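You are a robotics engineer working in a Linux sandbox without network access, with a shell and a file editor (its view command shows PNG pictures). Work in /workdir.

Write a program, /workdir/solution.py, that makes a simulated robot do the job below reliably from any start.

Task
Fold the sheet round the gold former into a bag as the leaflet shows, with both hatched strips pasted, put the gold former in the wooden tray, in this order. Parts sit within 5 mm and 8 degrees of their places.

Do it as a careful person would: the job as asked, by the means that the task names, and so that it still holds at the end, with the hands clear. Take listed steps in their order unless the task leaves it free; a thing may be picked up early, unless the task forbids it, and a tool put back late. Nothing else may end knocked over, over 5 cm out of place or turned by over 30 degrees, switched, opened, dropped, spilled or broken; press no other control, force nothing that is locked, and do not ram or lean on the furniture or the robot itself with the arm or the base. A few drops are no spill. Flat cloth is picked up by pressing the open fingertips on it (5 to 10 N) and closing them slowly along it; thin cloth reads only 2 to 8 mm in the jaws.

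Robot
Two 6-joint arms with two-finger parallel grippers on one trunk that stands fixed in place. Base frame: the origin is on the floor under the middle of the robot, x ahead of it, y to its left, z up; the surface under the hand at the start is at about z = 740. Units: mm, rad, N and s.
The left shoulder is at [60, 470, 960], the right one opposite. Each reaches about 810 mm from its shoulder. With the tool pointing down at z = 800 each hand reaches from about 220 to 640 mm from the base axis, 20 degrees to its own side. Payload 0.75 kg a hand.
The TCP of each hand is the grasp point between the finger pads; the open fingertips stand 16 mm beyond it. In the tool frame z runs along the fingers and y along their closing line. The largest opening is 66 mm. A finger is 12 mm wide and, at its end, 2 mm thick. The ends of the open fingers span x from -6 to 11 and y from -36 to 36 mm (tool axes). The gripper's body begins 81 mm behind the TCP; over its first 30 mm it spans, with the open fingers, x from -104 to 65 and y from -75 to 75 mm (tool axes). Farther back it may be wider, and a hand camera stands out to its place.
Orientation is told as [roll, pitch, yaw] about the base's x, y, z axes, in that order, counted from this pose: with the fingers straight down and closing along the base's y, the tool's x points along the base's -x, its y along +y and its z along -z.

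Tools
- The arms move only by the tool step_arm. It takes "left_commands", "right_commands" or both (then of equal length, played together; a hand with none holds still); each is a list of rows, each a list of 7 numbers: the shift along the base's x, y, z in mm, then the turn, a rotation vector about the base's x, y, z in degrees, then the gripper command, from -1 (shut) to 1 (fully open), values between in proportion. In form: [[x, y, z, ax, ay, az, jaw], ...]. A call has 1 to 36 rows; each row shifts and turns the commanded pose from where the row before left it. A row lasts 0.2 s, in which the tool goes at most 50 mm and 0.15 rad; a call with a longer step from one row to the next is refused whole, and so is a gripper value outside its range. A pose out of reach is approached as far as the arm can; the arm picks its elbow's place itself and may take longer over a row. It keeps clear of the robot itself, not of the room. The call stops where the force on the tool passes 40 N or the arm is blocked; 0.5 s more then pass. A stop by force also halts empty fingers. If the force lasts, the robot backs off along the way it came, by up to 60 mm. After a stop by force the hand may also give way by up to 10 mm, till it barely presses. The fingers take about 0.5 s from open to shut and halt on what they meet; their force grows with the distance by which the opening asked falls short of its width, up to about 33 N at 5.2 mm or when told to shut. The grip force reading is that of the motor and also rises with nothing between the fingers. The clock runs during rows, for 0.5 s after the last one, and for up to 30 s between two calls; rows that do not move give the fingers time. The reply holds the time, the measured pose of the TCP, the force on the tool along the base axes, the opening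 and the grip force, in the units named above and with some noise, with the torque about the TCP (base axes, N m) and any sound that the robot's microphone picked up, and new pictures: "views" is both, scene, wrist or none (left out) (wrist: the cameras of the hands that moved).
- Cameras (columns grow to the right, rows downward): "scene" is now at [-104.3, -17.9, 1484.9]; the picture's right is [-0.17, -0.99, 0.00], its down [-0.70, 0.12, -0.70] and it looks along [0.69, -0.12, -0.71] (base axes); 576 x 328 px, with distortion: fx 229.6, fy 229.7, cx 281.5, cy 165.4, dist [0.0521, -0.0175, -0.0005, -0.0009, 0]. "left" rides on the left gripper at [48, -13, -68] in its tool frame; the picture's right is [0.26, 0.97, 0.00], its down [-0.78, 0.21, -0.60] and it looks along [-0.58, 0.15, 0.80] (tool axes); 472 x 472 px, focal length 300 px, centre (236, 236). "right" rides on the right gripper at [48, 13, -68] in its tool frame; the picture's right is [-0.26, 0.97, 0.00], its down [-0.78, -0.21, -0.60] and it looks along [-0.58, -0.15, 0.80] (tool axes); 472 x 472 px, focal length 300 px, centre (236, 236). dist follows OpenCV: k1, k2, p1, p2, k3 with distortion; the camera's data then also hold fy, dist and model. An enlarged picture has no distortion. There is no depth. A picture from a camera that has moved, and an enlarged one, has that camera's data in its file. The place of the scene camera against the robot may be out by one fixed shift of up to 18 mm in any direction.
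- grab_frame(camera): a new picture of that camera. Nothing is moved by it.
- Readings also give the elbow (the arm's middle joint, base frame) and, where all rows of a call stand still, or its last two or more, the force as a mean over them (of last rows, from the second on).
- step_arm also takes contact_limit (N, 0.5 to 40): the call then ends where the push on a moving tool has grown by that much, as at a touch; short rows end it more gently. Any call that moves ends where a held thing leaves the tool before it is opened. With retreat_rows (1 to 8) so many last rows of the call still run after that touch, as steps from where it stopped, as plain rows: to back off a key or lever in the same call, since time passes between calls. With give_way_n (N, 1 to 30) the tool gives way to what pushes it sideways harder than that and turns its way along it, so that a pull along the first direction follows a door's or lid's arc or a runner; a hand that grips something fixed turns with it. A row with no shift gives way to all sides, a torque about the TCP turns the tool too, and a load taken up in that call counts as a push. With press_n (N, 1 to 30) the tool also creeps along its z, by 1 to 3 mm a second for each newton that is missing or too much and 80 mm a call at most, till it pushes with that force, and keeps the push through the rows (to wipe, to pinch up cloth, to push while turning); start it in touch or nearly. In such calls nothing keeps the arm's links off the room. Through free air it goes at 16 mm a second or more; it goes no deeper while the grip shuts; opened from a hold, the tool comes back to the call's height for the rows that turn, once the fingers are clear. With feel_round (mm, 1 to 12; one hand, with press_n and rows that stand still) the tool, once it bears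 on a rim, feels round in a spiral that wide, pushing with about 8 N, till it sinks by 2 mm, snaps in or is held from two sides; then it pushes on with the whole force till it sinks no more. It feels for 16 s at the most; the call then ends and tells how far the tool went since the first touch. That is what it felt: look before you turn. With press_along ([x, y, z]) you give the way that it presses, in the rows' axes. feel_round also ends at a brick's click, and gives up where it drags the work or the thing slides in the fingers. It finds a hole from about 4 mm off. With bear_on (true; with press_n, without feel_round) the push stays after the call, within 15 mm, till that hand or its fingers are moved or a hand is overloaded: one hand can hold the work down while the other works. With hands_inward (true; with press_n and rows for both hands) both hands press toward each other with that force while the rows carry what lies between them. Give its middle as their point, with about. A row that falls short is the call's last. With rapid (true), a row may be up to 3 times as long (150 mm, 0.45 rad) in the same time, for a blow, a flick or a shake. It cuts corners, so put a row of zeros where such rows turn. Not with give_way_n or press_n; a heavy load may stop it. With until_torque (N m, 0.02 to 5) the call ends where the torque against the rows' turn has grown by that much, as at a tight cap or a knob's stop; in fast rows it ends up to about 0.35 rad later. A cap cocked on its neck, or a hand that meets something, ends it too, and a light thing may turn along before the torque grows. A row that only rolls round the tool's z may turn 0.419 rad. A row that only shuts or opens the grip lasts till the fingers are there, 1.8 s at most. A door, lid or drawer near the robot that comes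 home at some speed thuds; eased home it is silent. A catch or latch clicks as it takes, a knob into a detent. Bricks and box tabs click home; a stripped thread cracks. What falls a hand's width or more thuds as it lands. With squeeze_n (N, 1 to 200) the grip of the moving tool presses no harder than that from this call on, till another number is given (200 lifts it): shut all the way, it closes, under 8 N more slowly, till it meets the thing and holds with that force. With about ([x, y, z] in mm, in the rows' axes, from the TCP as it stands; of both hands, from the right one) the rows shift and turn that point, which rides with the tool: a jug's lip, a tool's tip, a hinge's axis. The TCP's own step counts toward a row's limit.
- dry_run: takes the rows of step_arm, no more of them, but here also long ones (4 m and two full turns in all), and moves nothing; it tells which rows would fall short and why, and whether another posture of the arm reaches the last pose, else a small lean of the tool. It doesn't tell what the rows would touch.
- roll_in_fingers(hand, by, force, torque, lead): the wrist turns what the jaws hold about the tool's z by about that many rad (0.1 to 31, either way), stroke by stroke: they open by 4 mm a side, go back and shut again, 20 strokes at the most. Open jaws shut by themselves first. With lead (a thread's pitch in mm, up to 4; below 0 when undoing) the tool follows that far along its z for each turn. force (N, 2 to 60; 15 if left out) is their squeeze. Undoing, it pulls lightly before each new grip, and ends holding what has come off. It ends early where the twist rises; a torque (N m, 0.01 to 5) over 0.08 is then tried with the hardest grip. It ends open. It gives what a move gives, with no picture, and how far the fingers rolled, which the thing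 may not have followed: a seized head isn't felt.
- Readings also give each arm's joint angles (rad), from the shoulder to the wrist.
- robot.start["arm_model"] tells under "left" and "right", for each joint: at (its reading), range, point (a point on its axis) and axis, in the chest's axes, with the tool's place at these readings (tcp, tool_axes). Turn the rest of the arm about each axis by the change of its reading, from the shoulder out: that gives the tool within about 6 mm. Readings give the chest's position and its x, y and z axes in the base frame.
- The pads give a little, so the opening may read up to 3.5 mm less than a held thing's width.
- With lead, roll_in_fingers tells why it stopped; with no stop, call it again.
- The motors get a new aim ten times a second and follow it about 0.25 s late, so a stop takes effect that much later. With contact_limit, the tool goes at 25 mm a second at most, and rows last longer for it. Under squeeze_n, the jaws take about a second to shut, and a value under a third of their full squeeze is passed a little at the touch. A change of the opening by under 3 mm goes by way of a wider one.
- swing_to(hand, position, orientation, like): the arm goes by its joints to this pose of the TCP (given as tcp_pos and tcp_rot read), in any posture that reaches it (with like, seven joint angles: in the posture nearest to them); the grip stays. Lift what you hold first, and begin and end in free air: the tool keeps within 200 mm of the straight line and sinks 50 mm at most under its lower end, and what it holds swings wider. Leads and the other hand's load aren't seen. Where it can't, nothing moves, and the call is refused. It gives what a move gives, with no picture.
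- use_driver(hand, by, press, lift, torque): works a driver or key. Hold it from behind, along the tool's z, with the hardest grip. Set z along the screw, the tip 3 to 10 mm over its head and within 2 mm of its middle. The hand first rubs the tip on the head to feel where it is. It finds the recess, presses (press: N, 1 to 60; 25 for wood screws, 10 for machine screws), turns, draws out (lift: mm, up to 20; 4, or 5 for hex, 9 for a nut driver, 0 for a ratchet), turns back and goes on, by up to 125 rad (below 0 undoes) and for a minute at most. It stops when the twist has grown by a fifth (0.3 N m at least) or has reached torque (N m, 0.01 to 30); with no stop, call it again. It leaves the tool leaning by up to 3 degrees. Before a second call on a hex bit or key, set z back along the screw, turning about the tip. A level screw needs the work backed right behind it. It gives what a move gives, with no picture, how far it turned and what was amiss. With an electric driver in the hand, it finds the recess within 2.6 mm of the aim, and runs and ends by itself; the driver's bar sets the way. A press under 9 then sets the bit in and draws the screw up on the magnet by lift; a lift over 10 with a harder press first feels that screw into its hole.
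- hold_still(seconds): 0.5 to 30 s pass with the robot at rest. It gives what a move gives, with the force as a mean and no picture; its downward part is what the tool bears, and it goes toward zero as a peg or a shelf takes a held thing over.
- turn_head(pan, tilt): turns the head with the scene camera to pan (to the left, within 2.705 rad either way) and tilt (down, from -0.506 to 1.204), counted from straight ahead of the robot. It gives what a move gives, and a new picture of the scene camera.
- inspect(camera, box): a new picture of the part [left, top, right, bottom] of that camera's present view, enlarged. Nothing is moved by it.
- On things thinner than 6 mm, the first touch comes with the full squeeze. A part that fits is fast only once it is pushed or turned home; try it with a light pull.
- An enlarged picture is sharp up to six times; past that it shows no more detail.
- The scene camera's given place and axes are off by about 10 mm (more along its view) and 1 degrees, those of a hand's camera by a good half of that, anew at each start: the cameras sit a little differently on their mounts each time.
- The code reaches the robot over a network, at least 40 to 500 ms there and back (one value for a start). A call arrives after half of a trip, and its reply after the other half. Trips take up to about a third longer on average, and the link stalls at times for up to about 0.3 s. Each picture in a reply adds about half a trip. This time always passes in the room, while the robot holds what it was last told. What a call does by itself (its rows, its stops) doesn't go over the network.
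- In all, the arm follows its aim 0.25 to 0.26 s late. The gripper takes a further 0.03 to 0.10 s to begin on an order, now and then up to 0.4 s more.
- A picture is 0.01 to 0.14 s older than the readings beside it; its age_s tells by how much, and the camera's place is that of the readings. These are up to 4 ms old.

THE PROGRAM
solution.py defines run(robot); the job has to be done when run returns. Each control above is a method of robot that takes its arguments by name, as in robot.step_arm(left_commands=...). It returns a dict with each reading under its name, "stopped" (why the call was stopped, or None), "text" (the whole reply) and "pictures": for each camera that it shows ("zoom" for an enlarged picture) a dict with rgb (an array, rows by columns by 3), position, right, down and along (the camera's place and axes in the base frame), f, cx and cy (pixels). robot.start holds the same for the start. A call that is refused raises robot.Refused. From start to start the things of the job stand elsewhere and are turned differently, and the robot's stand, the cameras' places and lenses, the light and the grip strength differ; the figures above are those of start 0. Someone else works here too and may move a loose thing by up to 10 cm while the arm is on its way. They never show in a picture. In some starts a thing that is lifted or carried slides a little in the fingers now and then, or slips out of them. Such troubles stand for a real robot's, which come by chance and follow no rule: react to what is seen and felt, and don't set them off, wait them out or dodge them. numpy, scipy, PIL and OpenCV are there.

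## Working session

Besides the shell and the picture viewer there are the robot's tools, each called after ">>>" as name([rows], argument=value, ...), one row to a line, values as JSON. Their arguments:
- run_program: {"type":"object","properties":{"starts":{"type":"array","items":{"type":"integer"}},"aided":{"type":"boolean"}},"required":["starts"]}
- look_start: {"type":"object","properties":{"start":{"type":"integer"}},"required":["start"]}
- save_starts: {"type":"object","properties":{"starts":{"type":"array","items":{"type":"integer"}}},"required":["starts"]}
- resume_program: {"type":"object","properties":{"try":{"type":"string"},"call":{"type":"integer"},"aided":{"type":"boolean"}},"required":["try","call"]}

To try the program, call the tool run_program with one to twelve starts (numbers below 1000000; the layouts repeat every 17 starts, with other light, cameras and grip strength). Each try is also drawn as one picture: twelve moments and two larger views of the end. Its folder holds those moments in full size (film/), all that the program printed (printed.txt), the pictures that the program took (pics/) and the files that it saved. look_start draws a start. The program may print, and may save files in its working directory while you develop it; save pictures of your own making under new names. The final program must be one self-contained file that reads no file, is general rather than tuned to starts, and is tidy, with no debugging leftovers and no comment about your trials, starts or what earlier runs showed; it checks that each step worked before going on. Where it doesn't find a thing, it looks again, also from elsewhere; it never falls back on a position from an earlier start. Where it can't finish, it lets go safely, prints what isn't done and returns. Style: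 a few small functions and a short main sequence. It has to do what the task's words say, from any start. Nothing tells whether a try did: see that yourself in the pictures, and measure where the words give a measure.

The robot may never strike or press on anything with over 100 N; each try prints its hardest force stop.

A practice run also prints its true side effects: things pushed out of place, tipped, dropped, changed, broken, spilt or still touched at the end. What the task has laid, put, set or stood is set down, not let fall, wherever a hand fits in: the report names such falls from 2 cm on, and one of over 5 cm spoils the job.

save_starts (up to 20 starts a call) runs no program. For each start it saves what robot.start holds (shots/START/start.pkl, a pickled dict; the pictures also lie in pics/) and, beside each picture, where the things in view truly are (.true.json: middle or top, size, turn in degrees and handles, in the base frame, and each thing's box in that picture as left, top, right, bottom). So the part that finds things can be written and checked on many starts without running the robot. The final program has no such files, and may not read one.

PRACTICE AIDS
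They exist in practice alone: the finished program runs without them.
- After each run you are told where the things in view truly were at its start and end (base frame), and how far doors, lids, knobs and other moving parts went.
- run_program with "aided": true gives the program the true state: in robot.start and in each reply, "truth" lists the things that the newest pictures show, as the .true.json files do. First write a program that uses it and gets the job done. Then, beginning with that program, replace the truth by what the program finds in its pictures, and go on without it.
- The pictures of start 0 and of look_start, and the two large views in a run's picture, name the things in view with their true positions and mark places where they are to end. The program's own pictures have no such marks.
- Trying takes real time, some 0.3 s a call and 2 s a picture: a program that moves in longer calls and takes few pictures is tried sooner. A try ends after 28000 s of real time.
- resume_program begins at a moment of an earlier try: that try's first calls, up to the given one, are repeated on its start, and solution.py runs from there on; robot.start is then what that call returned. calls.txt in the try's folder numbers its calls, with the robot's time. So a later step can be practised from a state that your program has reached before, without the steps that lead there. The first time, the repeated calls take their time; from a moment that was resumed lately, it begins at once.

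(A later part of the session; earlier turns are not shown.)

```bash
cd /workdir && cat src/vision.py src/survey.py
```

```text
# ---------------------------------------------------------------- pictures

class View:
    """An undistorted picture with its camera's place and the colour measures that the fits use."""

    def __init__(self, picture):
        self.rgb = np.asarray(picture['rgb'])
        self.pos = np.array(picture['position'], float)
        axes = np.array([picture['right'], picture['down'], picture['along']], float).T
        self.axes = rot(rotvec(axes))
        self.f, self.centre = float(picture['f']), np.array([picture['cx'], picture['cy']]) - 0.5
        im = cv2.GaussianBlur(self.rgb.astype(np.float32), (0, 0), 0.8)
        top, low = im.max(2), im.min(2)
        pale = (top - low < 0.35 * top) & (top > 0.45 * np.percentile(top, 95))
        white = np.median(im[pale], axis=0) if pale.sum() > 200 else np.full(3, 150.0)
        r, g, b = np.moveaxis(im / white.astype(np.float32), 2, 0)
        self.light = np.log((r + g + b) / 3 + 0.25)
        self.yellow = ((r + g) / 2 - b) / ((r + g) / 2 + 0.08)
        self.tint = (r + g) / 2 - b
        self.hue = (r - g) / np.maximum(r - b, 0.02)
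        self.red = (r - g > 0.33 * (r + 0.08)) & (self.hue > 0.8)
        self.blue = b - r > 0.35 * (b + 0.08)
        self.dark = (np.maximum(r, b) < 0.42) & (self.yellow < 0.25)
        self.gold = (self.yellow > 0.33) & (self.hue < 0.38)
        self.wood = (self.yellow > 0.17) & (self.hue > 0.44) & (self.hue < 0.8) & ~self.dark

    def project(self, points, pos=None, axes=None):
        d = (np.asarray(points) - (self.pos if pos is None else pos)) @ (self.axes if axes is None else axes)
        return self.centre + self.f * d[..., :2] / np.maximum(d[..., 2:], 1.0)

    def ray(self, pixel):
        d = (np.asarray(pixel, float) - self.centre) / self.f
        return np.concatenate([d, np.ones(d.shape[:-1] + (1,))], -1) @ self.axes.T

    def on_level(self, pixel, z):
        d = self.ray(pixel)
        return self.pos + d * (z - self.pos[2]) / d[..., 2:]

    def inside(self, pixel, margin=2):
        h, w = self.light.shape
        return ((pixel > margin) & (pixel < [w - 1 - margin, h - 1 - margin])).all(-1)

    def sample(self, image, pixel):
        pixel = np.atleast_2d(np.asarray(pixel, np.float32))
        grid = np.clip(pixel.reshape(pixel.shape[0], -1, 2), -9, 9999)
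        out = cv2.remap(image.astype(np.float32), grid, None, cv2.INTER_LINEAR, borderMode=cv2.BORDER_REPLICATE)
        return out.reshape(pixel.shape[:-1])


WHITE, GOLD, WOOD = range(3)
COLOUR, PAPER, LINE, FOLD = range(4)  # kinds of edges


def find_edges(view, pixel, normal, kind, reach):
    """For each model point, up to three offsets along its normal at which the picture has an edge of its kind."""
    steps = np.arange(-reach - 4, reach + 5)
    grid = pixel[:, None] + steps[None, :, None] * normal[:, None]
    light, tint = view.sample(view.light, grid), view.sample(view.tint, grid)
    blocked = (view.sample(view.dark, grid) > 0.5) | ~view.inside(grid, 0)

    def at(a, k):
        return a[:, 4 + k:a.shape[1] - 4 + k]
    dims = (at(light, -1) - at(light, 1) + at(light, -2) - at(light, 2)) / 2
    pales = (at(tint, -1) - at(tint, 1) + at(tint, -2) - at(tint, 2)) / 2
    ridge = np.minimum(at(light, -2) + at(light, -3), at(light, 2) + at(light, 3)) / 2 - at(light, 0)
    score = np.choose(kind[:, None], [pales / 0.07, np.maximum(dims - pales, -0.6 * dims) / 0.035,
                                      ridge / 0.025, np.abs(dims) / 0.04])
    covered = np.any([at(blocked, k) for k in range(-4, 5)], 0)
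    peak = (score[:, 1:-1] > score[:, :-2]) & (score[:, 1:-1] >= score[:, 2:]) & ~covered[:, 1:-1]
    height = np.where(peak, score[:, 1:-1], 0)
    best = np.argsort(-height, 1)[:, :3]
    a, b, c = (np.take_along_axis(score, best + k, 1) for k in range(3))
    offset = best + 1 - reach + np.clip(0.5 * (a - c) / np.minimum(a - 2 * b + c, -1e-6), -0.5, 0.5)
    height = np.take_along_axis(height, best, 1)
    offset[(height < 1) | (height < 0.4 * height[:, :1])] = np.nan
    return offset, ~covered[:, reach]


def hidden(points, eye, polygons):
    """Which points lie behind one of the flat convex polygons, seen from the eye."""
    ray = points - eye
    length = np.linalg.norm(ray, axis=1)
    out = np.zeros(len(points), bool)
    for p in polygons:
        n = np.cross(p[1] - p[0], p[2] - p[1])
        t = ((p[0] - eye) @ n) / (ray @ n + 1e-9)
        inward = np.cross(n, np.roll(p, -1, 0) - p)
        within = ((eye + t[:, None] * ray) @ inward.T > (p * inward).sum(1)).all(1)
        out |= within & (t > 0) & ((1 - t) * length > 0.6)
    return out


class Fit:
    """Lays a wire model on the edges of one picture.

    The unknowns are the model's state and six numbers that correct the camera (turn about a pivot, shift).
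    spread is their prior standard deviation; a zero keeps one fixed.
    """

    def __init__(self, view, model, state, spread, turn=0.0, shift=0.0, pivot=None):
        self.view, self.model = view, model
        self.prior = np.r_[state, np.zeros(6)]
        self.x = self.prior.copy()
        self.spread = np.r_[np.broadcast_to(spread, len(state)), [turn] * 3, [shift] * 3]
        self.free = np.flatnonzero(self.spread)
        self.pivot = view.pos if pivot is None else pivot
        self.share, self.count = 0.0, 0
        self.information = np.zeros((len(self.x), len(self.x)))

    @property
    def state(self):
        return self.x[:-6].copy()

    def camera(self, x=None):
        x = self.x if x is None else x
        r = rot(x[-6:-3])
        return self.pivot + r @ (self.view.pos - self.pivot) + x[-3:], r @ self.view.axes

    def samples(self, kinds):
        """Points along the visible edges, as weights on the model's corners, with pixel, outward normal and kind."""
        view, (pos, axes) = self.view, self.camera()
        corners = self.model.corners(self.state)
        weights, ahead, middle, kind = [], [], [], []
        for i, j, k, inner in self.model.edges(corners, pos):
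            if k in kinds:
                size = view.f / max(np.linalg.norm((corners[i] + corners[j]) / 2 - pos), 80)
                n = int(np.clip(np.linalg.norm(corners[j] - corners[i]) * size / 6, 1, 40))
                w = np.zeros((n, len(corners)))
                w[:, j] = (np.arange(n) + 0.7) / (n + 0.4)
                w[:, i] = 1 - w[:, j]
                weights.append(w)
                ahead += [unit(corners[j] - corners[i])] * n
                middle += [inner] * n
                kind += [k] * n
        weights = np.vstack(weights)
        points = weights @ corners
        pixel = view.project(points, pos, axes)
        normal = (view.project(points + ahead, pos, axes) - pixel)[:, ::-1] * [1, -1]
        normal /= np.linalg.norm(normal, axis=1, keepdims=True) + 1e-9
        inward = view.project(0.98 * points + 0.02 * np.array(middle), pos, axes) - pixel
        normal *= np.where((normal * inward).sum(1) > 0, -1, 1)[:, None]
        seen = view.inside(pixel) & ((points - pos) @ axes[:, 2] > 25)
        seen &= ~hidden(points, pos, self.model.faces(corners))
        return weights[seen], pixel[seen], normal[seen], np.array(kind)[seen]

    def centre_on(self, mask, bodies, reach):
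        """Shifts the camera so that the image of these convex bodies covers the mask best."""
        view, (pos, axes) = self.view, self.camera()
        shape = np.zeros(np.array(mask.shape) // 4 + 2 * (reach // 4), np.float32)
        for body in bodies:
            hull = cv2.convexHull(np.round(view.project(body, pos, axes) / 4 + reach // 4).astype(np.int32))
            cv2.fillConvexPoly(shape, hull, 1.0)
        votes = np.where(mask, 1, np.where(view.dark, 0, -1)).astype(np.float32)
        votes = cv2.resize(votes, (mask.shape[1] // 4, mask.shape[0] // 4), interpolation=cv2.INTER_AREA)
        score = cv2.matchTemplate(shape, votes, cv2.TM_CCORR)
        offsets = np.abs(np.arange(len(score)) - reach // 4)
        best = cv2.minMaxLoc(score - 0.2 * (offsets + offsets[:, None]))[3]
        shift = 4 * (np.array(best) - reach // 4)
        depth = (np.vstack(bodies).mean(0) - pos) @ axes[:, 2]
        self.x[-3:] += axes[:, :2] @ shift * depth / view.f
        return self

    def refine(self, reaches, kinds=(COLOUR, PAPER, LINE, FOLD)):
        for reach in reaches:
            weights, pixel, normal, kind = self.samples(kinds)
            if len(pixel) < 6:
                self.share, self.count = 0.0, 0
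                break
            offsets, clear = find_edges(self.view, pixel, normal, kind, reach)

            def moved(x):
                now = self.view.project(weights @ self.model.corners(x[:-6]), *self.camera(x))
                return ((now - pixel) * normal).sum(1)
            steps = np.diag(self.spread)[self.free]
            slope = np.array([moved(self.x + 0.01 * s) * 100 for s in steps]).reshape(len(steps), len(pixel)).T
            pull = (self.prior - self.x)[self.free] / self.spread[self.free]
            d = np.zeros(len(steps))
            for scale in np.geomspace(reach, max(1.0, reach / 5), 6):
                miss = np.nan_to_num(offsets - (slope @ d)[:, None], nan=1e3)
                miss = miss[np.arange(len(miss)), np.abs(miss).argmin(1)]
                w = 1 / (1 + (miss / scale) ** 2) ** 2 / (4 + scale ** 2)
                normal_matrix = slope.T @ (slope * w[:, None])
                d += np.linalg.solve(normal_matrix + np.eye(len(d)), slope.T @ (w * miss) + pull - d)
            self.x += d @ steps
            self.count = int((np.abs(miss) < 1.5).sum())
            self.share = self.count / max(clear.sum(), 1)
            self.information[np.ix_(self.free, self.free)] = normal_matrix / np.outer(*[self.spread[self.free]] * 2)
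        return self

    def scan(self, k, values):
        """Sets one unknown to the value at which the edges that it moves are best borne out by the picture."""
        support = []
        for value in values:
            self.x[k] = value
            moving = (self.model.corners(self.state + (np.arange(len(self.state)) == k))
                      != self.model.corners(self.state)).any(1)
            weights, pixel, normal, kind = self.samples((PAPER,))
            own = weights @ moving > 0.25
            offsets, clear = find_edges(self.view, pixel, normal, kind, 5)
            hit = np.exp(-0.5 * (np.nan_to_num(offsets, nan=9) / 2) ** 2).max(1)
            support.append((hit - 0.4)[own & clear].sum())
        self.x[k] = self.prior[k] = values[np.argmax(support)]
        return max(support)


# ---------------------------------------------------------------- the sheet and the former

# State of the work: the sheet's place, the former's place on it, and the nine crease angles.
(X, Y, YAW, FORMER_U, FORMER_V, FORMER_YAW, L_SIDE, L_BACK, L_TUCK, L_POINT,
 R_SIDE, R_BACK, R_TUCK, R_POINT, BOTTOM) = range(15)
FLAT = np.r_[np.zeros(6), np.radians([11.4, 6.4, 0, 0, 11.4, 6.4, 0, 0, 20])]
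BOX_FACES = [(0, 1, 3, 2), (4, 6, 7, 5), (0, 4, 5, 1), (2, 3, 7, 6), (0, 2, 6, 4), (1, 5, 7, 3)]


def box(us, vs, zs):
    return np.array([[u, v, z] for u in us for v in vs for z in zs], float)


def outline(corners, faces, eye):
    """The edges of a convex body that border its image."""
    sides = set()
    for face in faces:
        p = corners[list(face)]
        if np.cross(p[1] - p[0], p[2] - p[1]) @ (eye - p[0]) > 0:
            sides ^= {tuple(sorted(e)) for e in zip(face, face[1:] + face[:1])}
    return sides


class Work:
    """Wire model of sheet and former. Sheet axes: u toward the handle, v to its left, z up from the table."""
    FORMER = np.vstack([box((-77.3, 92.7), (-49, 49), (1, 49)), box((92.7, 144.7), (-14, 14), (11, 39))])

    @staticmethod
    def place(state, points):
        return np.asarray(points, float) @ rz(state[YAW]).T + [state[X], state[Y], TABLE]

    @staticmethod
    def wing(state, sign):
        """Root, outward direction and inner normal of the side flap and of the back flap on one side."""
        k = L_SIDE if sign > 0 else R_SIDE
        root, out = np.array([0, sign * 50.0, 0.5]), []
        for angle in (state[k], state[k] + state[k + 1]):
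            along = np.array([0, sign * np.cos(angle), np.sin(angle)])
            out.append((root, along, np.array([0, -sign * np.sin(angle), np.cos(angle)])))
            root = root + along * (50.0 if sign > 0 else 51.3)
        return out

    @staticmethod
    def bottom(state, a, v=0.0):
        return np.array([-81.4 - a * np.cos(state[BOTTOM]), v, 0.5 + a * np.sin(state[BOTTOM])])

    def corners(self, state):
        u = np.array([1.0, 0, 0])
        former = (self.FORMER - 8 * u) @ rz(state[FORMER_YAW]).T + [8 + state[FORMER_U], state[FORMER_V], 0]
        p = [[-81.4, -50, 0.5], [81.5, -50, 0.5], [81.5, 50, 0.5], [-81.4, 50, 0.5]]
        p += [self.bottom(state, a, v) for a, v in ((0, 49), (48, 32), (48, -32), (0, -49))]
        for sign, k in ((1, L_TUCK), (-1, R_TUCK)):
            (r1, a1, n1), (r2, a2, n2) = self.wing(state, sign)
            p += [r1 - 78.6 * u, r2 - 78.6 * u, r2 + 81.5 * u, r1 + 81.5 * u]
            p += [r2 - 77 * u, r2 + 61.3 * a2 - 77 * u, r2 + 61.3 * a2 + 81.5 * u, r2 + 81.5 * u]
            d = 30 * (n1 * np.sin(state[k]) - u * np.cos(state[k])) - 78.6 * u
            p += [r1 + 1.5 * a1 - 78.6 * u, r1 + 13 * a1 + d, r2 - 13 * a1 + d, r2 - 1.5 * a1 - 78.6 * u]
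            d = 34 * (n2 * np.sin(state[k + 1]) - u * np.cos(state[k + 1])) - 80 * u
            p += [r2 + a2 - 80 * u, r2 + 18.5 * a2 + d, r2 + 48.5 * a2 + d, r2 + 49 * a2 - 80 * u]
        p += [r2 + b * a2 + a * u + 0.5 * n2 for a, b in ((-70.5, 42.5), (-70.5, 58.8), (76, 58.8), (76, 42.5))]
        p += [self.bottom(state, a, v) + 0.5 * Z for a, v in ((22.3, 30.2), (40.3, 30.2), (40.3, -30.2), (22.3, -30.2))]
        return self.place(state, np.vstack([former, p]))

    def faces(self, corners):
        solids = [corners[k + np.array(f)] for k in (0, 8) for f in BOX_FACES]
        return solids + list(corners[16:56].reshape(-1, 4, 3))

    @staticmethod
    def panels(corners, eye):
        """Middle and inner normal of each panel, and how squarely its inner side faces the eye."""
        panels = corners[16:].reshape(-1, 4, 3)
        middle = panels.mean(1)
        normal = np.cross(panels[:, 1] - panels[:, 0], panels[:, 2] - panels[:, 1])
        normal *= (np.array([1, 1, -1, -1, -1, -1, 1, 1, 1, 1, 1, 1]) / np.linalg.norm(normal, axis=1))[:, None]
        return middle, normal, ((eye - middle) * normal).sum(1) / np.linalg.norm(eye - middle, axis=1)

    def layers(self, corners, eye):
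        """The convex parts with their colours, from back to front."""
        parts = [(corners[:8], GOLD), (corners[8:16], WOOD)]
        if (eye - corners[4]) @ (corners[4] - corners[0]) < 0:
            parts.reverse()
        return parts + [(panel, WHITE) for panel in corners[16:].reshape(-1, 4, 3)[self.panels(corners, eye)[2] < 0]]

    def edges(self, corners, eye):
        out = [(i, j, COLOUR, corners[:8].mean(0)) for i, j in outline(corners, BOX_FACES, eye)]
        middle, normal, facing = self.panels(corners, eye)
        for k, cut in enumerate(((), (0, 1, 2)) + ((2,), (1, 2), (0, 1, 2), (0, 1, 2)) * 2):
            out += [(16 + 4 * k + e, 17 + 4 * k + e, PAPER, middle[k]) for e in cut]
        for k, parent in ((1, 0), (3, 2), (4, 2), (5, 3), (7, 6), (8, 6), (9, 7)):
            if facing[k] * facing[parent] < 0:
                kind = PAPER
            else:
                kind = LINE if normal[k] @ normal[parent] > 0.9 else FOLD
            out.append((16 + 4 * k, 19 + 4 * k, kind, middle[k]))
        for k in (10, 11):
            if facing[k] > 0.3:
                out += [(16 + 4 * k + e, 16 + 4 * k + (e + 1) % 4, LINE, middle[k]) for e in range(4)]
        return out


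WORK = Work()


class Solids:
    """Wire model of a thing made of convex bodies. Its state is x, y and yaw; level is the height of its origin."""

    def __init__(self, bodies, level=TABLE):
        self.points = np.vstack([points for points, _ in bodies])
        self.level, self.bodies, first = level, [], 0
        for points, faces in bodies:
            self.bodies.append((slice(first, first + len(points)), [tuple(first + k for k in f) for f in faces]))
            first += len(points)

    def corners(self, state):
        return self.points @ rz(state[2]).T + [state[0], state[1], self.level]

    def faces(self, corners):
        return []

    def edges(self, corners, eye):
        return [(i, j, COLOUR, corners[part].mean(0)) for part, faces in self.bodies
                for i, j in outline(corners, faces, eye)]


def cylinder(radius, low, high, n=24):
    a = 2 * np.pi * np.arange(n) / n
    points = np.array([[radius * np.cos(t), radius * np.sin(t), z] for z in (low, high) for t in a])
    walls = [(k, (k + 1) % n, n + (k + 1) % n, n + k) for k in range(n)]
    return points, walls + [tuple(range(n - 1, -1, -1)), tuple(range(n, 2 * n))]


FINGER = np.array([[x[k], y[k], (-30, 16.1)[k]] for x in ((-18, -1.9), (17.6, 8.2))
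                   for y in ((37.7, 33.4), (55, 35.2)) for k in (0, 1)])
FINGERS = Solids([(FINGER, BOX_FACES), (FINGER[[2, 3, 0, 1, 6, 7, 4, 5]] * [1, -1, 1], BOX_FACES)], level=0)
TRAY = Solids([(box((-145, 145), (-75, 75), (0, 20)), BOX_FACES)])
HOLDER = Solids([cylinder(40, 0, 7), cylinder(29, 7, 74)])


# ---------------------------------------------------------------- finding things, and tying cameras and arms together

class Eye:
    """The scene camera, turned to the table once. It gives enlarged pictures round a place."""

    def __init__(self, robot):
        self.robot = robot
        self.picture = robot.turn_head(pan=0.2, tilt=0.9)['pictures']['scene']
        self.whole = View(self.picture)
        self.errors = np.zeros(6)

    def camera(self, _, errors):
        return self.whole.pos + errors[3:], rot(errors[:3]) @ self.whole.axes

    def look(self, place, width):
        whole, (pos, axes) = self.whole, self.camera(None, self.errors)
        n = (whole.project(place, pos, axes) - whole.centre) / whole.f
        k1, k2 = self.picture.get('dist', (0, 0))[:2]
        size = np.array(whole.light.shape[::-1])
        half = size / 2 * np.clip(width * whole.f / ((place - pos) @ axes[:, 2]) / size[0], 1 / 6, 1)
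        middle = np.clip(whole.centre + whole.f * n * (1 + k1 * (n @ n) + k2 * (n @ n) ** 2), half, size - half)
        reply = self.robot.inspect(camera='scene', box=[int(k) for k in np.r_[middle - half, middle + half]])
        view = View(reply['pictures']['zoom'])
        view.pos, view.axes = pos, axes
        return view


def silhouette(view, bodies):
    shape = np.zeros(view.light.shape, np.uint8)
    for body in bodies:
        cv2.fillConvexPoly(shape, cv2.convexHull(np.round(view.project(body)).astype(np.int32)), 1)
    return shape


def locate(view, mask, bodies, yaws):
    """How well (0 to 1) the image of convex bodies standing on the table can cover a patch of the mask, and where."""
    mask = cv2.morphologyEx(mask.astype(np.uint8), cv2.MORPH_OPEN, np.ones((2, 2)))
    mask = cv2.morphologyEx(mask, cv2.MORPH_CLOSE, np.ones((3, 3)))
    count, labels, stats, middles = cv2.connectedComponentsWithStats(mask)
    level, best = TABLE + np.vstack(bodies)[:, 2].mean(), (0.0, None)
    for k in range(1, count):
        target = view.on_level(middles[k], level)
        if stats[k, cv2.CC_STAT_AREA] < 150 or not (200 < target[0] < 720 and -520 < target[1] < 680):
            continue
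        patch = labels == k
        for yaw in yaws:
            turned = [b @ rz(yaw).T for b in bodies]
            origin = target - np.vstack(turned).mean(0)
            m = cv2.moments(silhouette(view, [b + origin for b in turned]))
            origin += target - view.on_level(np.array([m['m10'], m['m01']]) / m['m00'], level)
            shape = silhouette(view, [b + origin for b in turned]) > 0
            score = np.count_nonzero(shape & patch) / np.count_nonzero(shape | patch)
            if score > best[0]:
                best = score, np.array([origin[0], origin[1], yaw])
    return best


class Survey:
    """Finds the errors of arms and cameras from sightings of the work, which lies still at each of its stations."""
    ARM = np.r_[0.03, 0.03, 0.03, 0.045, 0.05, 0.08, 0.0015, [0.008] * 3, [7.0] * 3]
    EYE = np.r_[[0.015] * 3, [12.0] * 3]
    STATION = np.array([50, 50, 0.2])
    NOISE = np.r_[[0.0015] * 3, [0.3] * 3]

    def __init__(self, rig, eye):
        self.parts = {rig.left: np.arange(13), rig.right: np.arange(13, 26), eye: np.arange(26, 32)}
        self.spread = np.r_[self.ARM, self.ARM, self.EYE]
        self.prior, self.x = np.zeros(32), np.zeros(32)
        self.sightings = []

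    @property
    def station(self):
        return self.x[-3:].copy()

    def new_station(self, state):
        self.prior, self.x = np.r_[self.prior, state[:3]], np.r_[self.x, state[:3]]
        self.spread = np.r_[self.spread, self.STATION]

    def add(self, carrier, q, fit):
        """Takes in a fit of the work, or of the fingers, that had only the camera free."""
        doubt = np.linalg.inv(fit.information[-6:, -6:] + 1e-6 * np.eye(6)) + np.diag(self.NOISE ** 2)
        weight = np.linalg.cholesky(np.linalg.inv(doubt)).T
        used = np.r_[self.parts[carrier], np.arange(-3, 0) + len(self.x)]
        state = fit.state if fit.model is WORK else None
        self.sightings.append((used, partial(self.miss, carrier, q, state, *fit.camera(), fit.pivot, weight)))
        self.solve()

    @staticmethod
    def miss(carrier, q, state, pos, axes, pivot, weight, x):
        p, r = carrier.camera(q, x[:-3])
        if state is not None:
            turn = rz(state[YAW] - x[-1])
            p, r = turn @ (p - [x[-3], x[-2], 0]) + [state[X], state[Y], 0], turn @ r
        turn = axes @ r.T
        return weight @ np.r_[rotvec(turn), pos + turn @ (pivot - p) - pivot]

    def solve(self):
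        for _ in range(2):
            matrix, pull = np.eye(len(self.x)), (self.prior - self.x) / self.spread
            for used, miss in self.sightings:
                m = miss(self.x[used])
                slope = np.array([miss(self.x[used] + s) - m for s in np.diag(1e-3 * self.spread[used])]) * 1e3
                trust = 1 / (1 + m @ m / 20)
                matrix[np.ix_(used, used)] += trust * slope @ slope.T
                pull[used] -= trust * slope @ m
            self.x += np.linalg.solve(matrix, pull) * self.spread
        for carrier, used in self.parts.items():
            carrier.errors = self.x[used]


def sight_work(view, state, turn, shift, pivot=None):
    """Fits the camera to the work at a known state, from a rough start if need be."""
    fits = [Fit(view, WORK, state, 0, turn, shift, pivot).refine((16, 8), (COLOUR,)).refine((8, 5, 3))]
    for reaches in ((12, 6), (40, 20, 10)):
        if fits[-1].share < 0.8:
            fit = Fit(view, WORK, state, 0, turn, shift, pivot).centre_on(view.gold, [WORK.corners(state)[:8]], 80)
            fits.append(fit.refine(reaches, (COLOUR,)).refine((12, 6, 4, 3)))
    return max(fits, key=lambda f: f.share)


def sight_fingers(arm, pictures):
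    """Fits the hand camera to the open fingers, which stay sharp in the mean of several pictures."""
    view = View(dict(pictures[0], rgb=np.mean([p['rgb'] for p in pictures], 0).astype(np.uint8)))
    view.pos, view.axes = arm.camera(None, arm.errors)
    view.tint, view.dark = -0.7 * np.exp(view.light), np.zeros_like(view.dark)
    fits = [Fit(view, FINGERS, np.zeros(3), 0, 0.004, 6, np.zeros(3)).refine(reaches)
            for reaches in ((45, 20, 10, 5), (16, 8, 5))]
    return max(fits, key=lambda f: f.count)
```

```bash
cd /workdir && cat src/room.py src/bench.py src/bottle.py src/dbg.py mk.sh off.py plan0.py
```

```text
# ---------------------------------------------------------------- keeping clear

OPEN = 66.0
HAND_BODY = np.vstack([box((-18, 25), np.linspace(-76, 76, 7), (-73, -100)),
                       box((45, 65), (-25, 0, 25), (-66, -111)),
                       box((-115, -85, -55), (-25, 0, 25), (-93, -140)),
                       box((-30, 30), (0,), (-130, -165, -200, -230)),
                       box((-15, 15), (-28, 28), (-130, -165, -200, -230))])
FINGER_BODY = np.vstack([box((-4, 10), (1,), (16,)), box((-12, 17), (3, 13), (-10,)), box((-26, 31), (6, 27), (-45,))])
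DECK_FRONT, DECK_TOP = 180.0, 842.0


def hand_points(jaw):
    finger = FINGER_BODY + [0, jaw / 2, 0]
    return np.vstack([finger, finger * [1, -1, 1], HAND_BODY])


def carried(pose, points):
    """Points that ride with a pose, or with each of an array of poses."""
    return pose[0][..., None, :] + points @ np.swapaxes(pose[1], -1, -2)


def frame(station):
    """The pose of a thing that lies on the table at x, y and yaw."""
    return station[..., :3] * [1, 1, 0] + TABLE * Z, rz(station[..., YAW])


def outside(*gaps):
    """Distance from a body, given how far each point lies beyond each of its bounds."""
    gaps = np.array(gaps)
    return np.sqrt((np.maximum(gaps, 0) ** 2).sum(0)) + np.minimum(gaps.max(0), 0)


class Stroke:
    """The way of one point of a hand, in the axes of the work. A key is u, v, z and heading, tilt, roll."""

    def __init__(self, keys, jaw=OPEN, point=TIP):
        self.keys, self.jaw, self.point = np.array(keys, float), jaw, point

    def laid(self, base):
        return carried(base, self.keys[:, :3]), base[1][..., None, :, :] @ hand(*self.keys[:, 3:].T)

    def poses(self, base):
        return list(zip(*self.laid(base)))


class Room:
    """What stands round the work: holder with bottle, tray, the leaflet and other things at the back."""

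    def __init__(self):
        self.holder = self.tray = None
        self.back = 540.0

    def gaps(self, points):
        """Distance of each point from the nearest of these things."""
        x, y, z = np.moveaxis(points - TABLE * Z, -1, 0)
        across = np.hypot(x - self.holder[0], y - self.holder[1])
        local = np.abs((points[..., :2] - self.tray[:2]) @ rz(self.tray[2])[:2, :2])
        rim = outside(local[..., 0] - 142, local[..., 1] - 72)
        return np.min([outside(across - 40, z - 7), outside(across - 29, z - 74), outside(across - 22, z - 144),
                       outside(np.abs(rim) - 3, z - 20), outside(rim, z - 5),
                       outside(self.back + 0.3 * z - x, -60 - y, z - 280), outside(self.back + 130 - x, z - 180),
                       outside(x - DECK_FRONT, z + TABLE - DECK_TOP)], axis=0)

    def hand_gap(self, arm, q, jaw):
        """Distance of a hand from these things and from the robot's deck, and of its body from the table."""
        shape = hand_points(jaw)
        points, read = carried(arm.pose(q, TCP), shape), carried(forward(arm.side, q), shape)
        deck = outside(read[..., 0] - DECK_FRONT, read[..., 2] - DECK_TOP)
        table = np.where(shape[:, 2] < -50, points[..., 2] - TABLE, np.inf)
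        return np.min([self.gaps(points), deck, table], axis=(0, -1))

    def rate(self, arm, places, turns, jaw, point, bend):
        """How comfortably (mm of room, the joints' leeway counted alike) an arm can run through rows of poses."""
        q = arm.solve(places, turns, point, bend)
        smooth = (np.abs(np.diff(q, axis=-2, prepend=q[..., :1, :])) < 1.6).all((-1, -2))
        room, q = np.full(smooth.shape, -99.0), q[smooth]
        room[smooth] = np.minimum(100 * leeway(q), self.hand_gap(arm, q, jaw)).min(-1)
        return room

    def best(self, arm, strokes, base):
        """The room that an arm has for the best of several strokes, at each of an array of places of the work."""
        return np.max([self.rate(arm, *s.laid(base), s.jaw, s.point, bend) for s in strokes for bend in (1, -1)], 0)


def raised(arm, q, height):
    """The posture q with its wrist lifted to a height, and drawn in where it would be out of reach."""
    wrist = links(arm.side, q)[1] - SHOULDER[arm.side]
    wrist[2] = max(wrist[2], height - SHOULDER[arm.side][2])
    far = np.linalg.norm(wrist[:2])
    wrist[:2] *= np.clip(far, 240, np.sqrt(560 ** 2 - wrist[2] ** 2)) / far
    return np.r_[inverse(arm.side, SHOULDER[arm.side] + wrist - HAND * Z, DOWN)[:3], q[3:]]


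# ---------------------------------------------------------------- the robot at its table

PLACE = np.r_[10, 10, 0.1, np.zeros(12)]
OPEN = 66.0


class Bench:
    """Arms, scene camera and what is known of the things on the table."""

    def __init__(self, robot):
        self.robot, self.rig, self.room = robot, Rig(robot), Room()
        self.left, self.right = self.rig.left, self.rig.right
        self.move, self.grip = self.rig.move, self.rig.grip
        self.work = FLAT.copy()
        for arm in (self.left, self.right):
            self.rig.set_posture(arm, self.rest(arm, 1))
        self.eye = Eye(robot)
        self.survey = Survey(self.rig, self.eye)

    def at(self, *point):
        """A point given in the sheet's axes."""
        return WORK.place(self.work, point)

    def hand(self, heading, tilt, roll=0.0):
        """A tool orientation given in the sheet's axes."""
        return rz(self.work[YAW]) @ hand(heading, tilt, roll)

    def other(self, arm):
        return self.right if arm is self.left else self.left

    @staticmethod
    def rest(arm, bend):
        return np.array([0, -0.3, 1.8, 0, 1.3 if bend > 0 else -0.5, 0])

    def gap(self, arm, q):
        """Distance of a hand from everything, the work and the other hand included."""
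        (p, r), other = arm.pose(q, TCP), self.other(arm)
        points, (other_p, other_r) = p + hand_points(OPEN) @ r.T, other.pose(point=TCP)
        top = WORK.corners(self.work)[:, 2].max()
        return min(self.room.hand_gap(arm, q, OPEN), points[:, 2].min() - TABLE,
                   outside(np.linalg.norm(points[:, :2] - self.work[:2], axis=1) - 190, points[:, 2] - top).min(),
                   cdist(points, other_p + hand_points(other.jaw) @ other_r.T).min() - 15)

    def travel(self, arm, goal, margin=25.0, **options):
        """Takes the arm through free air to a posture, over the things on the table where need be."""
        if goal[4] * arm.aim[4] < 0:
            self.park(arm)
            self.rig.set_posture(arm, self.rest(arm, goal[4]))
        out, down = self.way_up(arm, arm.aim, margin), self.way_up(arm, goal, margin)[::-1]
        wanted = min(margin, self.gap(arm, out[-1]) - 3, self.gap(arm, down[0]) - 3)
        routes = [[]] + [[raised(arm, out[-1], h), raised(arm, down[0], h)] for h in (1050, 1130, 1240)]
        routes.append([routes[-1][0], self.rest(arm, goal[4]), routes[-1][1]])
        for route in routes:
            if min(self.gap(arm, q) for q in swing(out[-1], *route, down[0])) >= wanted:
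                return self.rig.play({arm: swing(*out, *route, *down)}, **options)
        raise Trouble(f'no clear way for the {arm.side} arm')

    def way_up(self, arm, q, margin):
        """Postures that take the hand up from q, edging away from what is near, until it is in the clear."""
        way, (p, r) = [q], arm.pose(q)
        steps = [20 * Z] + [20 * Z + rz(a)[:, 0] * 8 for a in np.radians([0, 90, 180, 270])]
        while len(way) < 10 and self.gap(arm, way[-1]) < margin + 15:
            options = [(arm.solve(p + d, r, bend=np.sign(q[4])), d) for d in steps]
            options = [(o, d) for o, d in options if o is not None and np.abs(o - way[-1]).max() < 1]
            if not options:
                break
            higher, step = max(options, key=lambda o: min(self.room.hand_gap(arm, o[0], OPEN), 15))
            way.append(higher)
            p = p + step
        return way

    def park(self, *arms):
        for arm in arms:
            if np.abs(arm.aim - self.rest(arm, arm.aim[4])).max() > 0.1:
                self.travel(arm, self.rest(arm, arm.aim[4]))

    def choose(self, arm, variants, jaw, point=TIP, enough=15.0):
        """Of several lists of poses, the first that has room enough, else the one with most: room, poses, wrist bend."""
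        best, now = (-np.inf, None, None), np.sign(arm.aim[4])
        for poses in variants:
            for bend in (now, -now):
                room = self.room.rate(arm, poses, jaw, point, bend)
                if room >= enough:
                    return room, poses, bend
                if room > best[0] + 1:
                    best = room, poses, bend
        return best

    def approach(self, arm, variants, jaw, point=TIP):
        """Picks one of several lists of poses, takes the hand to its first pose and returns the others."""
        room, poses, bend = self.choose(arm, variants, jaw, point)
        if room < 0:
            raise Trouble(f'no room for the {arm.side} hand')
        arm.jaw = jaw
        self.travel(arm, arm.solve(*poses[0], point, bend))
        return poses[1:]

    def hand_view(self, arm, on_tool=False):
        """A new picture of a hand's camera, placed in the base frame or in the tool's axes."""
        view = View(self.robot.grab_frame(camera=arm.side)['pictures'][arm.side])
        view.pos, view.axes = arm.camera(None if on_tool else arm.q, arm.errors)
        return view

    def overview(self):
        return self.eye.look(np.array([410, 90, TABLE]), 1350)

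    def find_solid(self, view, model, yaws, width):
        score, state = locate(view, view.wood, [model.points[part] for part, _ in model.bodies], yaws)
        if score < 0.4:
            return None
        close = self.eye.look(np.array([state[0], state[1], TABLE + 35]), width)
        fit = Fit(close, model, state, [12, 12, 0.1 * (len(yaws) > 1)]).refine((20, 10, 5, 3))
        return fit.state if fit.share > 0.35 else None

    def find_things(self):
        view = self.overview()
        self.room.holder = self.find_solid(view, HOLDER, [0], 300)
        self.room.tray = self.find_solid(view, TRAY, np.radians(np.arange(-90, 90, 5)), 560)

    def find_flat_work(self):
        view = self.overview()
        score, p = locate(view, view.gold, [WORK.FORMER[:8] - [7.7, 0, 0]], np.radians(np.arange(0, 180, 5)))
        view, fits = self.eye.look(np.array([p[0], p[1], TABLE + 20]), 560), []
        for yaw in (p[2], p[2] - np.pi):
            state = np.r_[p[0] - 7.7 * np.cos(yaw), p[1] - 7.7 * np.sin(yaw), yaw, self.work[3:]]
            fits.append(Fit(view, WORK, state, PLACE).refine((10, 6), (COLOUR,)).refine((5, 3)))
        self.work = max(fits, key=lambda f: f.share).state
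        return view

    def viewpoints(self, arm, count):
        """Postures, as unlike as can be, from which the hand camera sees the work."""
        target, options = self.at(0, 0, 35), []
        for aside, tilt, roll, far in np.random.default_rng(0).uniform([-50, 0, -95, 190], [50, 60, 95, 320], (500, 4)):
            r = hand(arm.bearing(target) + aside, tilt, roll)
            q = arm.solve(target - r @ arm.mount[1] @ unit([0, -0.3, 1]) * far, r, arm.mount[0], 1)
            if q is not None and leeway(q) > 0.15 and self.gap(arm, q) > 45:
                options.append(q)
        options = np.array(options)
        chosen = [options.mean(0)]
        for _ in range(count):
            apart = np.linalg.norm((options[:, None] - chosen) * [2, 2, 2, 1, 1.5, 0.7], axis=2).min(1)
            chosen.append(options[apart.argmax()])
        return sorted(chosen[1:], key=lambda q: q[3] - 0.5 * q[5])

    def calibrate(self, counts):
        """Shows the flat work to the scene camera and, so many times each, to the hand cameras."""
        view = self.find_flat_work()
        self.survey.new_station(self.work)
        self.survey.add(self.eye, None, sight_work(view, self.work, 0.02, 15))
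        for arm, count in counts.items():
            pictures, arm.jaw = [], OPEN
            for q in self.viewpoints(arm, count):
                pictures.append(self.travel(arm, q, margin=42, views='wrist')['pictures'][arm.side])
                view = View(pictures[-1])
                view.pos, view.axes = arm.camera(arm.q, arm.errors)
                self.work[:3] = self.survey.station
                fit = sight_work(view, self.work, 0.06, 10, arm.pose()[0])
                print(round(fit.share, 2), fit.x[-3:], end=' ')  # DBG
                if fit.share > 0.6:
                    self.survey.add(arm, arm.q, fit)
            fit = sight_fingers(arm, pictures)
            if fit.share > 0.6:
                self.survey.add(arm, None, fit)
            self.park(arm)
        self.work[:3] = self.survey.station


# ---------------------------------------------------------------- the paste bottle

BOTTLE_RADIUS, BAND_TO_NOZZLE = 19.2, 101.0


def thickest_patch(mask):
    """Pixels (column, row) of the patch of a mask that has the largest solid core."""
    labels = cv2.connectedComponents(cv2.morphologyEx(mask.astype(np.uint8), cv2.MORPH_OPEN, np.ones((3, 3))))[1]
    core = labels[cv2.erode(mask.astype(np.uint8), np.ones((4, 4))) > 0]
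    return np.argwhere(labels == (np.bincount(core).argmax() if len(core) else -1))[:, ::-1]


def band_centre(view, axis, level=None):
    """Middle of the bottle's blue band, given the bottle's direction: by the band's height, or else by its width."""
    pixels = thickest_patch(view.blue)
    if len(pixels) < 150:
        return None
    rays = view.ray(pixels)
    ahead = unit(np.cross(np.cross(axis, rays.mean(0)), axis))
    aside = np.cross(axis, ahead)
    angle, slope = np.arctan2(rays @ aside, rays @ ahead), rays @ axis / np.hypot(rays @ aside, rays @ ahead)
    middle = (angle.max() + angle.min()) / 2
    cos, sin = np.cos(angle - middle), np.sin(angle - middle)
    if level is None:
        far = BOTTLE_RADIUS / sin.max()
        along = np.median(slope * (far * cos - np.sqrt(np.abs(BOTTLE_RADIUS ** 2 - (far * sin) ** 2))))
    else:
        along = view.pos[2] - level
        far = np.median(along / slope * cos + np.sqrt(np.abs(BOTTLE_RADIUS ** 2 - (along / slope * sin) ** 2)))
    if not 0.6 < far * sin.max() / BOTTLE_RADIUS < 1.2:
        return None
    return view.pos + far * (ahead * np.cos(middle) + aside * np.sin(middle)) + along * axis


def sight_nozzle(bench, arm, axis):
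    """Nozzle and direction of the held bottle in the tool's axes, from the hand camera; None if it is not there."""
    view = bench.hand_view(arm, on_tool=True)
    for _ in range(3):
        band = band_centre(view, axis)
        if band is None or np.linalg.norm(np.cross(band, axis)) > 20:
            return None
        expected = view.project(band + BAND_TO_NOZZLE * axis)
        red = np.argwhere(view.red)[:, ::-1]
        red = red[np.linalg.norm(red - expected, axis=1) < 22]
        if len(red) >= 8:
            reach = red @ unit(expected - view.project(band))
            ray = unit(view.ray(red[reach > reach.max() - 1].mean(0)))
            nearest = (band - view.pos) @ ray
            beyond = np.sqrt(BAND_TO_NOZZLE ** 2 - np.sum((view.pos + nearest * ray - band) ** 2))
            axis = unit(view.pos + (nearest + beyond) * ray - band)
    return band + BAND_TO_NOZZLE * axis, axis


def strip(state, name, along, across=0.0):
    """A point of a hatched strip: along and across run from -1 to 1."""
    along, across = np.asarray(along, float)[..., None], np.asarray(across, float)[..., None]
    if name == 'side':
        root, outward, _ = WORK.wing(state, -1)[1]
        return WORK.place(state, root + (50.6 + 8.1 * across) * outward + (2.7 + 73 * along) * [1, 0, 0])
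    root, outward = WORK.bottom(state, 0), WORK.bottom(state, 1) - WORK.bottom(state, 0)
    return WORK.place(state, root + (31.4 + 9 * across) * outward + 30 * along * [0, 1, 0])


class Bottle:
    """The paste bottle in the left hand, from its holder and back."""
    GRIP_LEVEL, REST_LEVEL, CARRY_LEVEL, LEAN = TABLE + 104, TABLE + 18, TABLE + 95, 30
    ASIDE = (-40, -20, -60, -5)  # headings off the arm's plane, which keep the wrist from going straight

    def __init__(self, bench):
        self.bench, self.arm = bench, bench.left
        self.home = np.r_[bench.room.holder[:2], self.REST_LEVEL]
        self.heading = self.nozzle = self.axis = None

    def take(self):
        bench, arm = self.bench, self.arm
        place = np.r_[self.home[:2], self.GRIP_LEVEL]
        turns = [hand(arm.bearing(place) + a, self.LEAN) for a in self.ASIDE]
        (_, r), = bench.approach(arm, [[(place - 95 * r[:, 2], r), (place, r)] for r in turns], OPEN, TCP)
        for back in (55, 0):
            band = band_centre(bench.hand_view(arm), -Z, self.REST_LEVEL + BAND_TO_NOZZLE)
            print('band', band)  # DBG
            if band is None:
                raise Trouble('the paste bottle is not in its holder')
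            place[:2] = self.home[:2] = band[:2]
            bench.move(arm, (place - back * r[:, 2], r), point=TCP, within=2)
        bench.grip(arm, 0)
        self.heading, self.axis = np.degrees(np.arctan2(r[1, 2], r[0, 2])), -Z @ arm.pose()[1]
        self.watch()

    def watch(self):
        """Looks how the bottle lies in the fingers now. Returns how far (mm) its nozzle has slid."""
        seen = sight_nozzle(self.bench, self.arm, self.axis) if self.arm.width > 25 else None
        if seen is None:
            raise Trouble('the paste bottle is not in the hand')
        slid = 0 if self.nozzle is None else np.linalg.norm(seen[0] - self.nozzle)
        self.nozzle, self.axis = seen
        t = self.bench.robot.truth.get('paste bottle'); print('nozzle', self.nozzle, self.axis * 57, self.arm.pose(point=self.nozzle)[0] - t['centre'] + 63 * Z if t else '')  # DBG
        return slid

    def carry(self, *places, heading, **options):
        """Takes the nozzle through places with the bottle upright."""
        self.bench.move(self.arm, *self.upright(places, heading), point=self.nozzle, **options)

    def upright(self, places, heading):
        return [(p, hand(heading, np.degrees(np.arctan2(self.axis[0], self.axis[2])))) for p in places]

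    def hover(self, place, heading):
        here = self.arm.pose(point=self.nozzle)[0]
        over = [np.r_[p[:2], self.CARRY_LEVEL] for p in (here, place)]
        self.carry(over[0], heading=self.facing(), free=False)
        self.carry(over[1], heading=heading, step=16)
        self.watch()
        for _ in range(3):
            self.carry(place, heading=heading, within=1.5)
            if self.watch() < 2.5:
                break

    def facing(self):
        ahead = self.arm.pose()[1][:, 2]
        return np.degrees(np.arctan2(ahead[1], ahead[0]))

    def draw(self, start, end):
        def room(heading):
            return min(self.bench.room.rate(self.arm, self.upright((start, end), heading), 38, self.nozzle, None), 15)
        heading = max(self.arm.bearing((start + end) / 2) + self.ASIDE, key=room)
        self.hover(start + 14 * Z, heading)
        self.carry(start - 2 * Z, end - 2 * Z, end + 14 * Z, heading=heading, step=4, free=False)

    def put_back(self):
        bench, arm = self.bench, self.arm
        self.hover(self.home + 62 * Z, self.heading)
        self.carry(self.home + Z, heading=self.heading, step=5, free=False)
        bench.grip(arm, OPEN)
        p, r = arm.pose()
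        bench.move(arm, (p + 70 * Z - 20 * r[:, 2], r))


def draw(fit, scale=1):
    im = cv2.resize(np.ascontiguousarray(fit.view.rgb), None, fx=scale, fy=scale)
    w, px, n, kind = fit.samples((0, 1, 2, 3))
    for p, k in zip(px, kind):
        cv2.circle(im, tuple(int(round(v)) for v in ((p + .5) * scale - .5) * 16), 16, [(255, 0, 0), (0, 200, 0), (255, 0, 255), (0, 160, 255)][k], -1, cv2.LINE_AA, 4)
    cv2.putText(im, f'{fit.share:.2f} {fit.count}', (5, im.shape[0] - 8), 0, 0.6, (255, 0, 0), 2)
    return im
def sheet(ims, cols, name, scale=1):
    h = max(i.shape[0] for i in ims); w = max(i.shape[1] for i in ims); rows = (len(ims) + cols - 1) // cols
    M = np.zeros((h * rows, w * cols, 3), np.uint8)
    for k, i in enumerate(ims): M[k // cols * h:k // cols * h + i.shape[0], k % cols * w:k % cols * w + i.shape[1]] = i
    cv2.imwrite(name, cv2.resize(M, None, fx=scale, fy=scale, interpolation=cv2.INTER_AREA)[..., ::-1])
def tdict(reply):
    return {x['name'].replace('white scored ', '').replace('sheet ', '').replace(' flap',''): x for x in reply.get('truth') or []}
def true_flat(reply):
    t = tdict(reply)
    ref = {('gold former','centre'):(33.7,0),('sheet','centre'):(0,0),('bottom','centre'):(-102.4,0),('bottom','pivot'):(-81.3,0),('left back','centre'):(1.1,127.8),('left back','pivot'):(1.4,98.8),('left point','centre'):(-95.7,126),('left point','pivot'):(-80,122.3),('left side','centre'):(1.4,74.4),('left tuck','centre'):(-92,74.4),('right back','centre'):(1.1,-129.3),('right back','pivot'):(1.4,-100.3),('right point','centre'):(-95.7,-127.4),('right point','pivot'):(-80,-123.7),('right side','centre'):(1.4,-75.3),('right tuck','centre'):(-92,-75.3)}
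    a = np.array([complex(*v) for k, v in ref.items() if k[0] in t]); b = np.array([complex(*t[k[0]][k[1]][:2]) for k in ref if k[0] in t])
    r = ((b - b.mean()) * np.conj(a - a.mean())).sum(); r /= abs(r); o = b.mean() - r * a.mean()
    s = FLAT.copy(); s[:3] = o.real, o.imag, np.angle(r); return s
import pickle, io
np.set_printoptions(precision=1, suppress=True, linewidth=220)
class Spy:
    def __init__(s, robot): s.r = robot; s.n = 0; s.start = robot.start; s.Refused = robot.Refused; s.last = robot.start; s.t = robot.start.get('time', 0); s.truth = tdict(robot.start)
    def __getattr__(s, k):
        f = getattr(s.r, k)
        def g(**kw):
            s.n += 1; r = f(**kw); s.last = r; s.t = r.get('time', s.t); s.truth.update(tdict(r)); return r
        return g
class _P(pickle.Pickler):
    def persistent_id(s, o):
        if isinstance(o, Spy): return 'robot'
        if o is Survey.miss: return 'Survey.miss'
        if isinstance(o, type) and globals().get(o.__name__) is o and o.__module__ == Spy.__module__: return o.__name__
def keep(job, name):
    job.robot.hold_still(seconds=0.5)
    with open(f'{name}.pkl', 'wb') as f: _P(f).dump((job.robot.n, job))
    print('KEPT', name, 'call', job.robot.n, 't', job.robot.t)
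def restore(robot, blob):
    spy = Spy(robot); u = pickle.Unpickler(io.BytesIO(blob) if isinstance(blob, bytes) else open(blob, 'rb'))
    u.persistent_load = lambda k: spy if k == 'robot' else eval(k)
    spy.n, job = u.load()
    for a in (job.rig.left, job.rig.right): a.__dict__.setdefault('push', np.zeros(3))
    return job
def tell(job, tag='', w=400, at=None):
    v = job.eye.look(WORK.place(job.work, [0, 0, 25] if at is None else at), w); t = job.robot.truth
    print(tag, f't={job.robot.t:.0f}', ' '.join(f"{''.join(w[0] for w in k.split()).upper()}={t[k]['now']:.0f}" for k in ('left side','left back','right side','right back','left tuck','right tuck','left point','right point','bottom') if k in t),
          *[f"| {k[-6:]} {t[k]['centre']} {t[k]['yaw']+90} t{t[k]['tilt']}" for k in ('sheet', 'gold former') if k in t], f'(call {job.robot.n})')
    return v
def jstate(arm, reply):
    at, ax = joint_axes(arm.side, arm.q); h = arm.side
    T = ax @ np.array(reply[h + '_wrist_torque']) + np.cross(ax, at[5] - at) @ np.array(reply[h + '_wrist_force']) * 1e-3
    qc = inverse(h, arm.sent[0] + arm.lag[:3], arm.sent[1] @ rot(arm.lag[3:6]))
    return (arm.q - qc) * 1e3, T
#!/bin/bash
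cd /workdir; cat src/base.py src/arm.py src/vision.py src/survey.py src/room.py src/bench.py src/bottle.py src/dbg.py "$@" > solution.py
import re,sys,time,json
exec(open('solution.py').read())
class Fake:
    """kinematic stand-in: every move ends exactly at its aim"""
    start={}; Refused=Exception; job=None
    def reply(s,**k):
        r={'stopped':None,'time':0}
        for a in (s.job.left,s.job.right):
            q=np.delete(k['like'],2) if k.get('hand')==a.side else a.aim; p,R=forward(a.side,q); h=a.side
            r.update({h+'_tcp_pos':p,h+'_tcp_rot':Rotation.from_matrix(R@DOWN).as_euler('xyz'),h+'_joint angles':np.insert(q,2,0),h+'_width':a.jaw or 30,h+'_wrist_force':[0,0,0]})
        return r
    step_arm=swing_to=hold_still=reply
_restore=restore
def restore(robot,p):
    Fake.job=_restore(robot,p); return Fake.job
def load(p):
    p=p.replace('.png',''); d=json.load(open(p+'.json')); d['rgb']=cv2.imread(p+'.png')[...,::-1].copy(); return View(d)
if __name__=='__main__' and sys.argv[0]=='off.py':
    tell=keep=lambda *a,**k:None
    _p=print; print=lambda *a,**k:None
    run(Fake()); _p('ok')
import time
exec(open('lay.py').read().split("if __name__")[0]); exec(open('src/room.py').read())
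def mkarm(side):
    a=Arm.__new__(Arm); a.side=side; a.errors=np.zeros(13); a.q=a.aim=np.array([0,-.3,1.8,0,1.3,0]); a.jaw=66; return a
L,R=mkarm('left'),mkarm('right')
def setup(s):
    r=layout(s); t=tdict(r); st=true_flat(r); room=Room(); room.holder=np.array(t['paste bottle']['centre']); room.tray=np.r_[t['wooden tray']['centre'][:2],np.radians(t['wooden tray']['yaw']+90)]
    room.back=max(540,WORK.corners(st)[:,0].max()); return st,room
def grid(xs,ys,yaws): return np.array(np.meshgrid(xs,ys,np.radians(yaws))).reshape(3,-1).T
def score(room,G,outline,needs):
    sc=room.gaps(carried(frame(G),outline)).min(-1)+8
    for arm,strokes in needs:
        k=sc>-8; sc[k]=np.minimum(sc[k],room.best(arm,strokes,frame(G[k])))
    return sc
def report(G,sc):
    k=sc>=min(12,sc.max()-3); g=G[k]*[1,1,57.3]; return f'{sc.max():4.0f} n={k.sum():4d} best {(G[sc.argmax()]*[1,1,57.3]).round()} range {g.min(0).round()} {g.max(0).round()}'
def dense(c,n=3):
    P=c[16:56].reshape(-1,4,3); e=np.concatenate([P+(np.roll(P,1,1)-P)*k/n for k in range(n)],1).reshape(-1,3)
    return np.unique(np.vstack([c[8:16],e]).round(),axis=0)-TABLE*Z
flat=dense(WORK.corners(FLAT)); T=FLAT.copy(); T[[L_SIDE,L_BACK,R_SIDE,R_BACK]]=np.pi/2; tub=dense(WORK.corners(T))
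def score(room,G,outline,needs):
    sc=3*room.gaps(carried(frame(G),outline)).min(-1)
    for arm,strokes in needs:
        k=sc>-8; sc[k]=np.minimum(sc[k],room.best(arm,strokes,frame(G[k])))
    return sc
```

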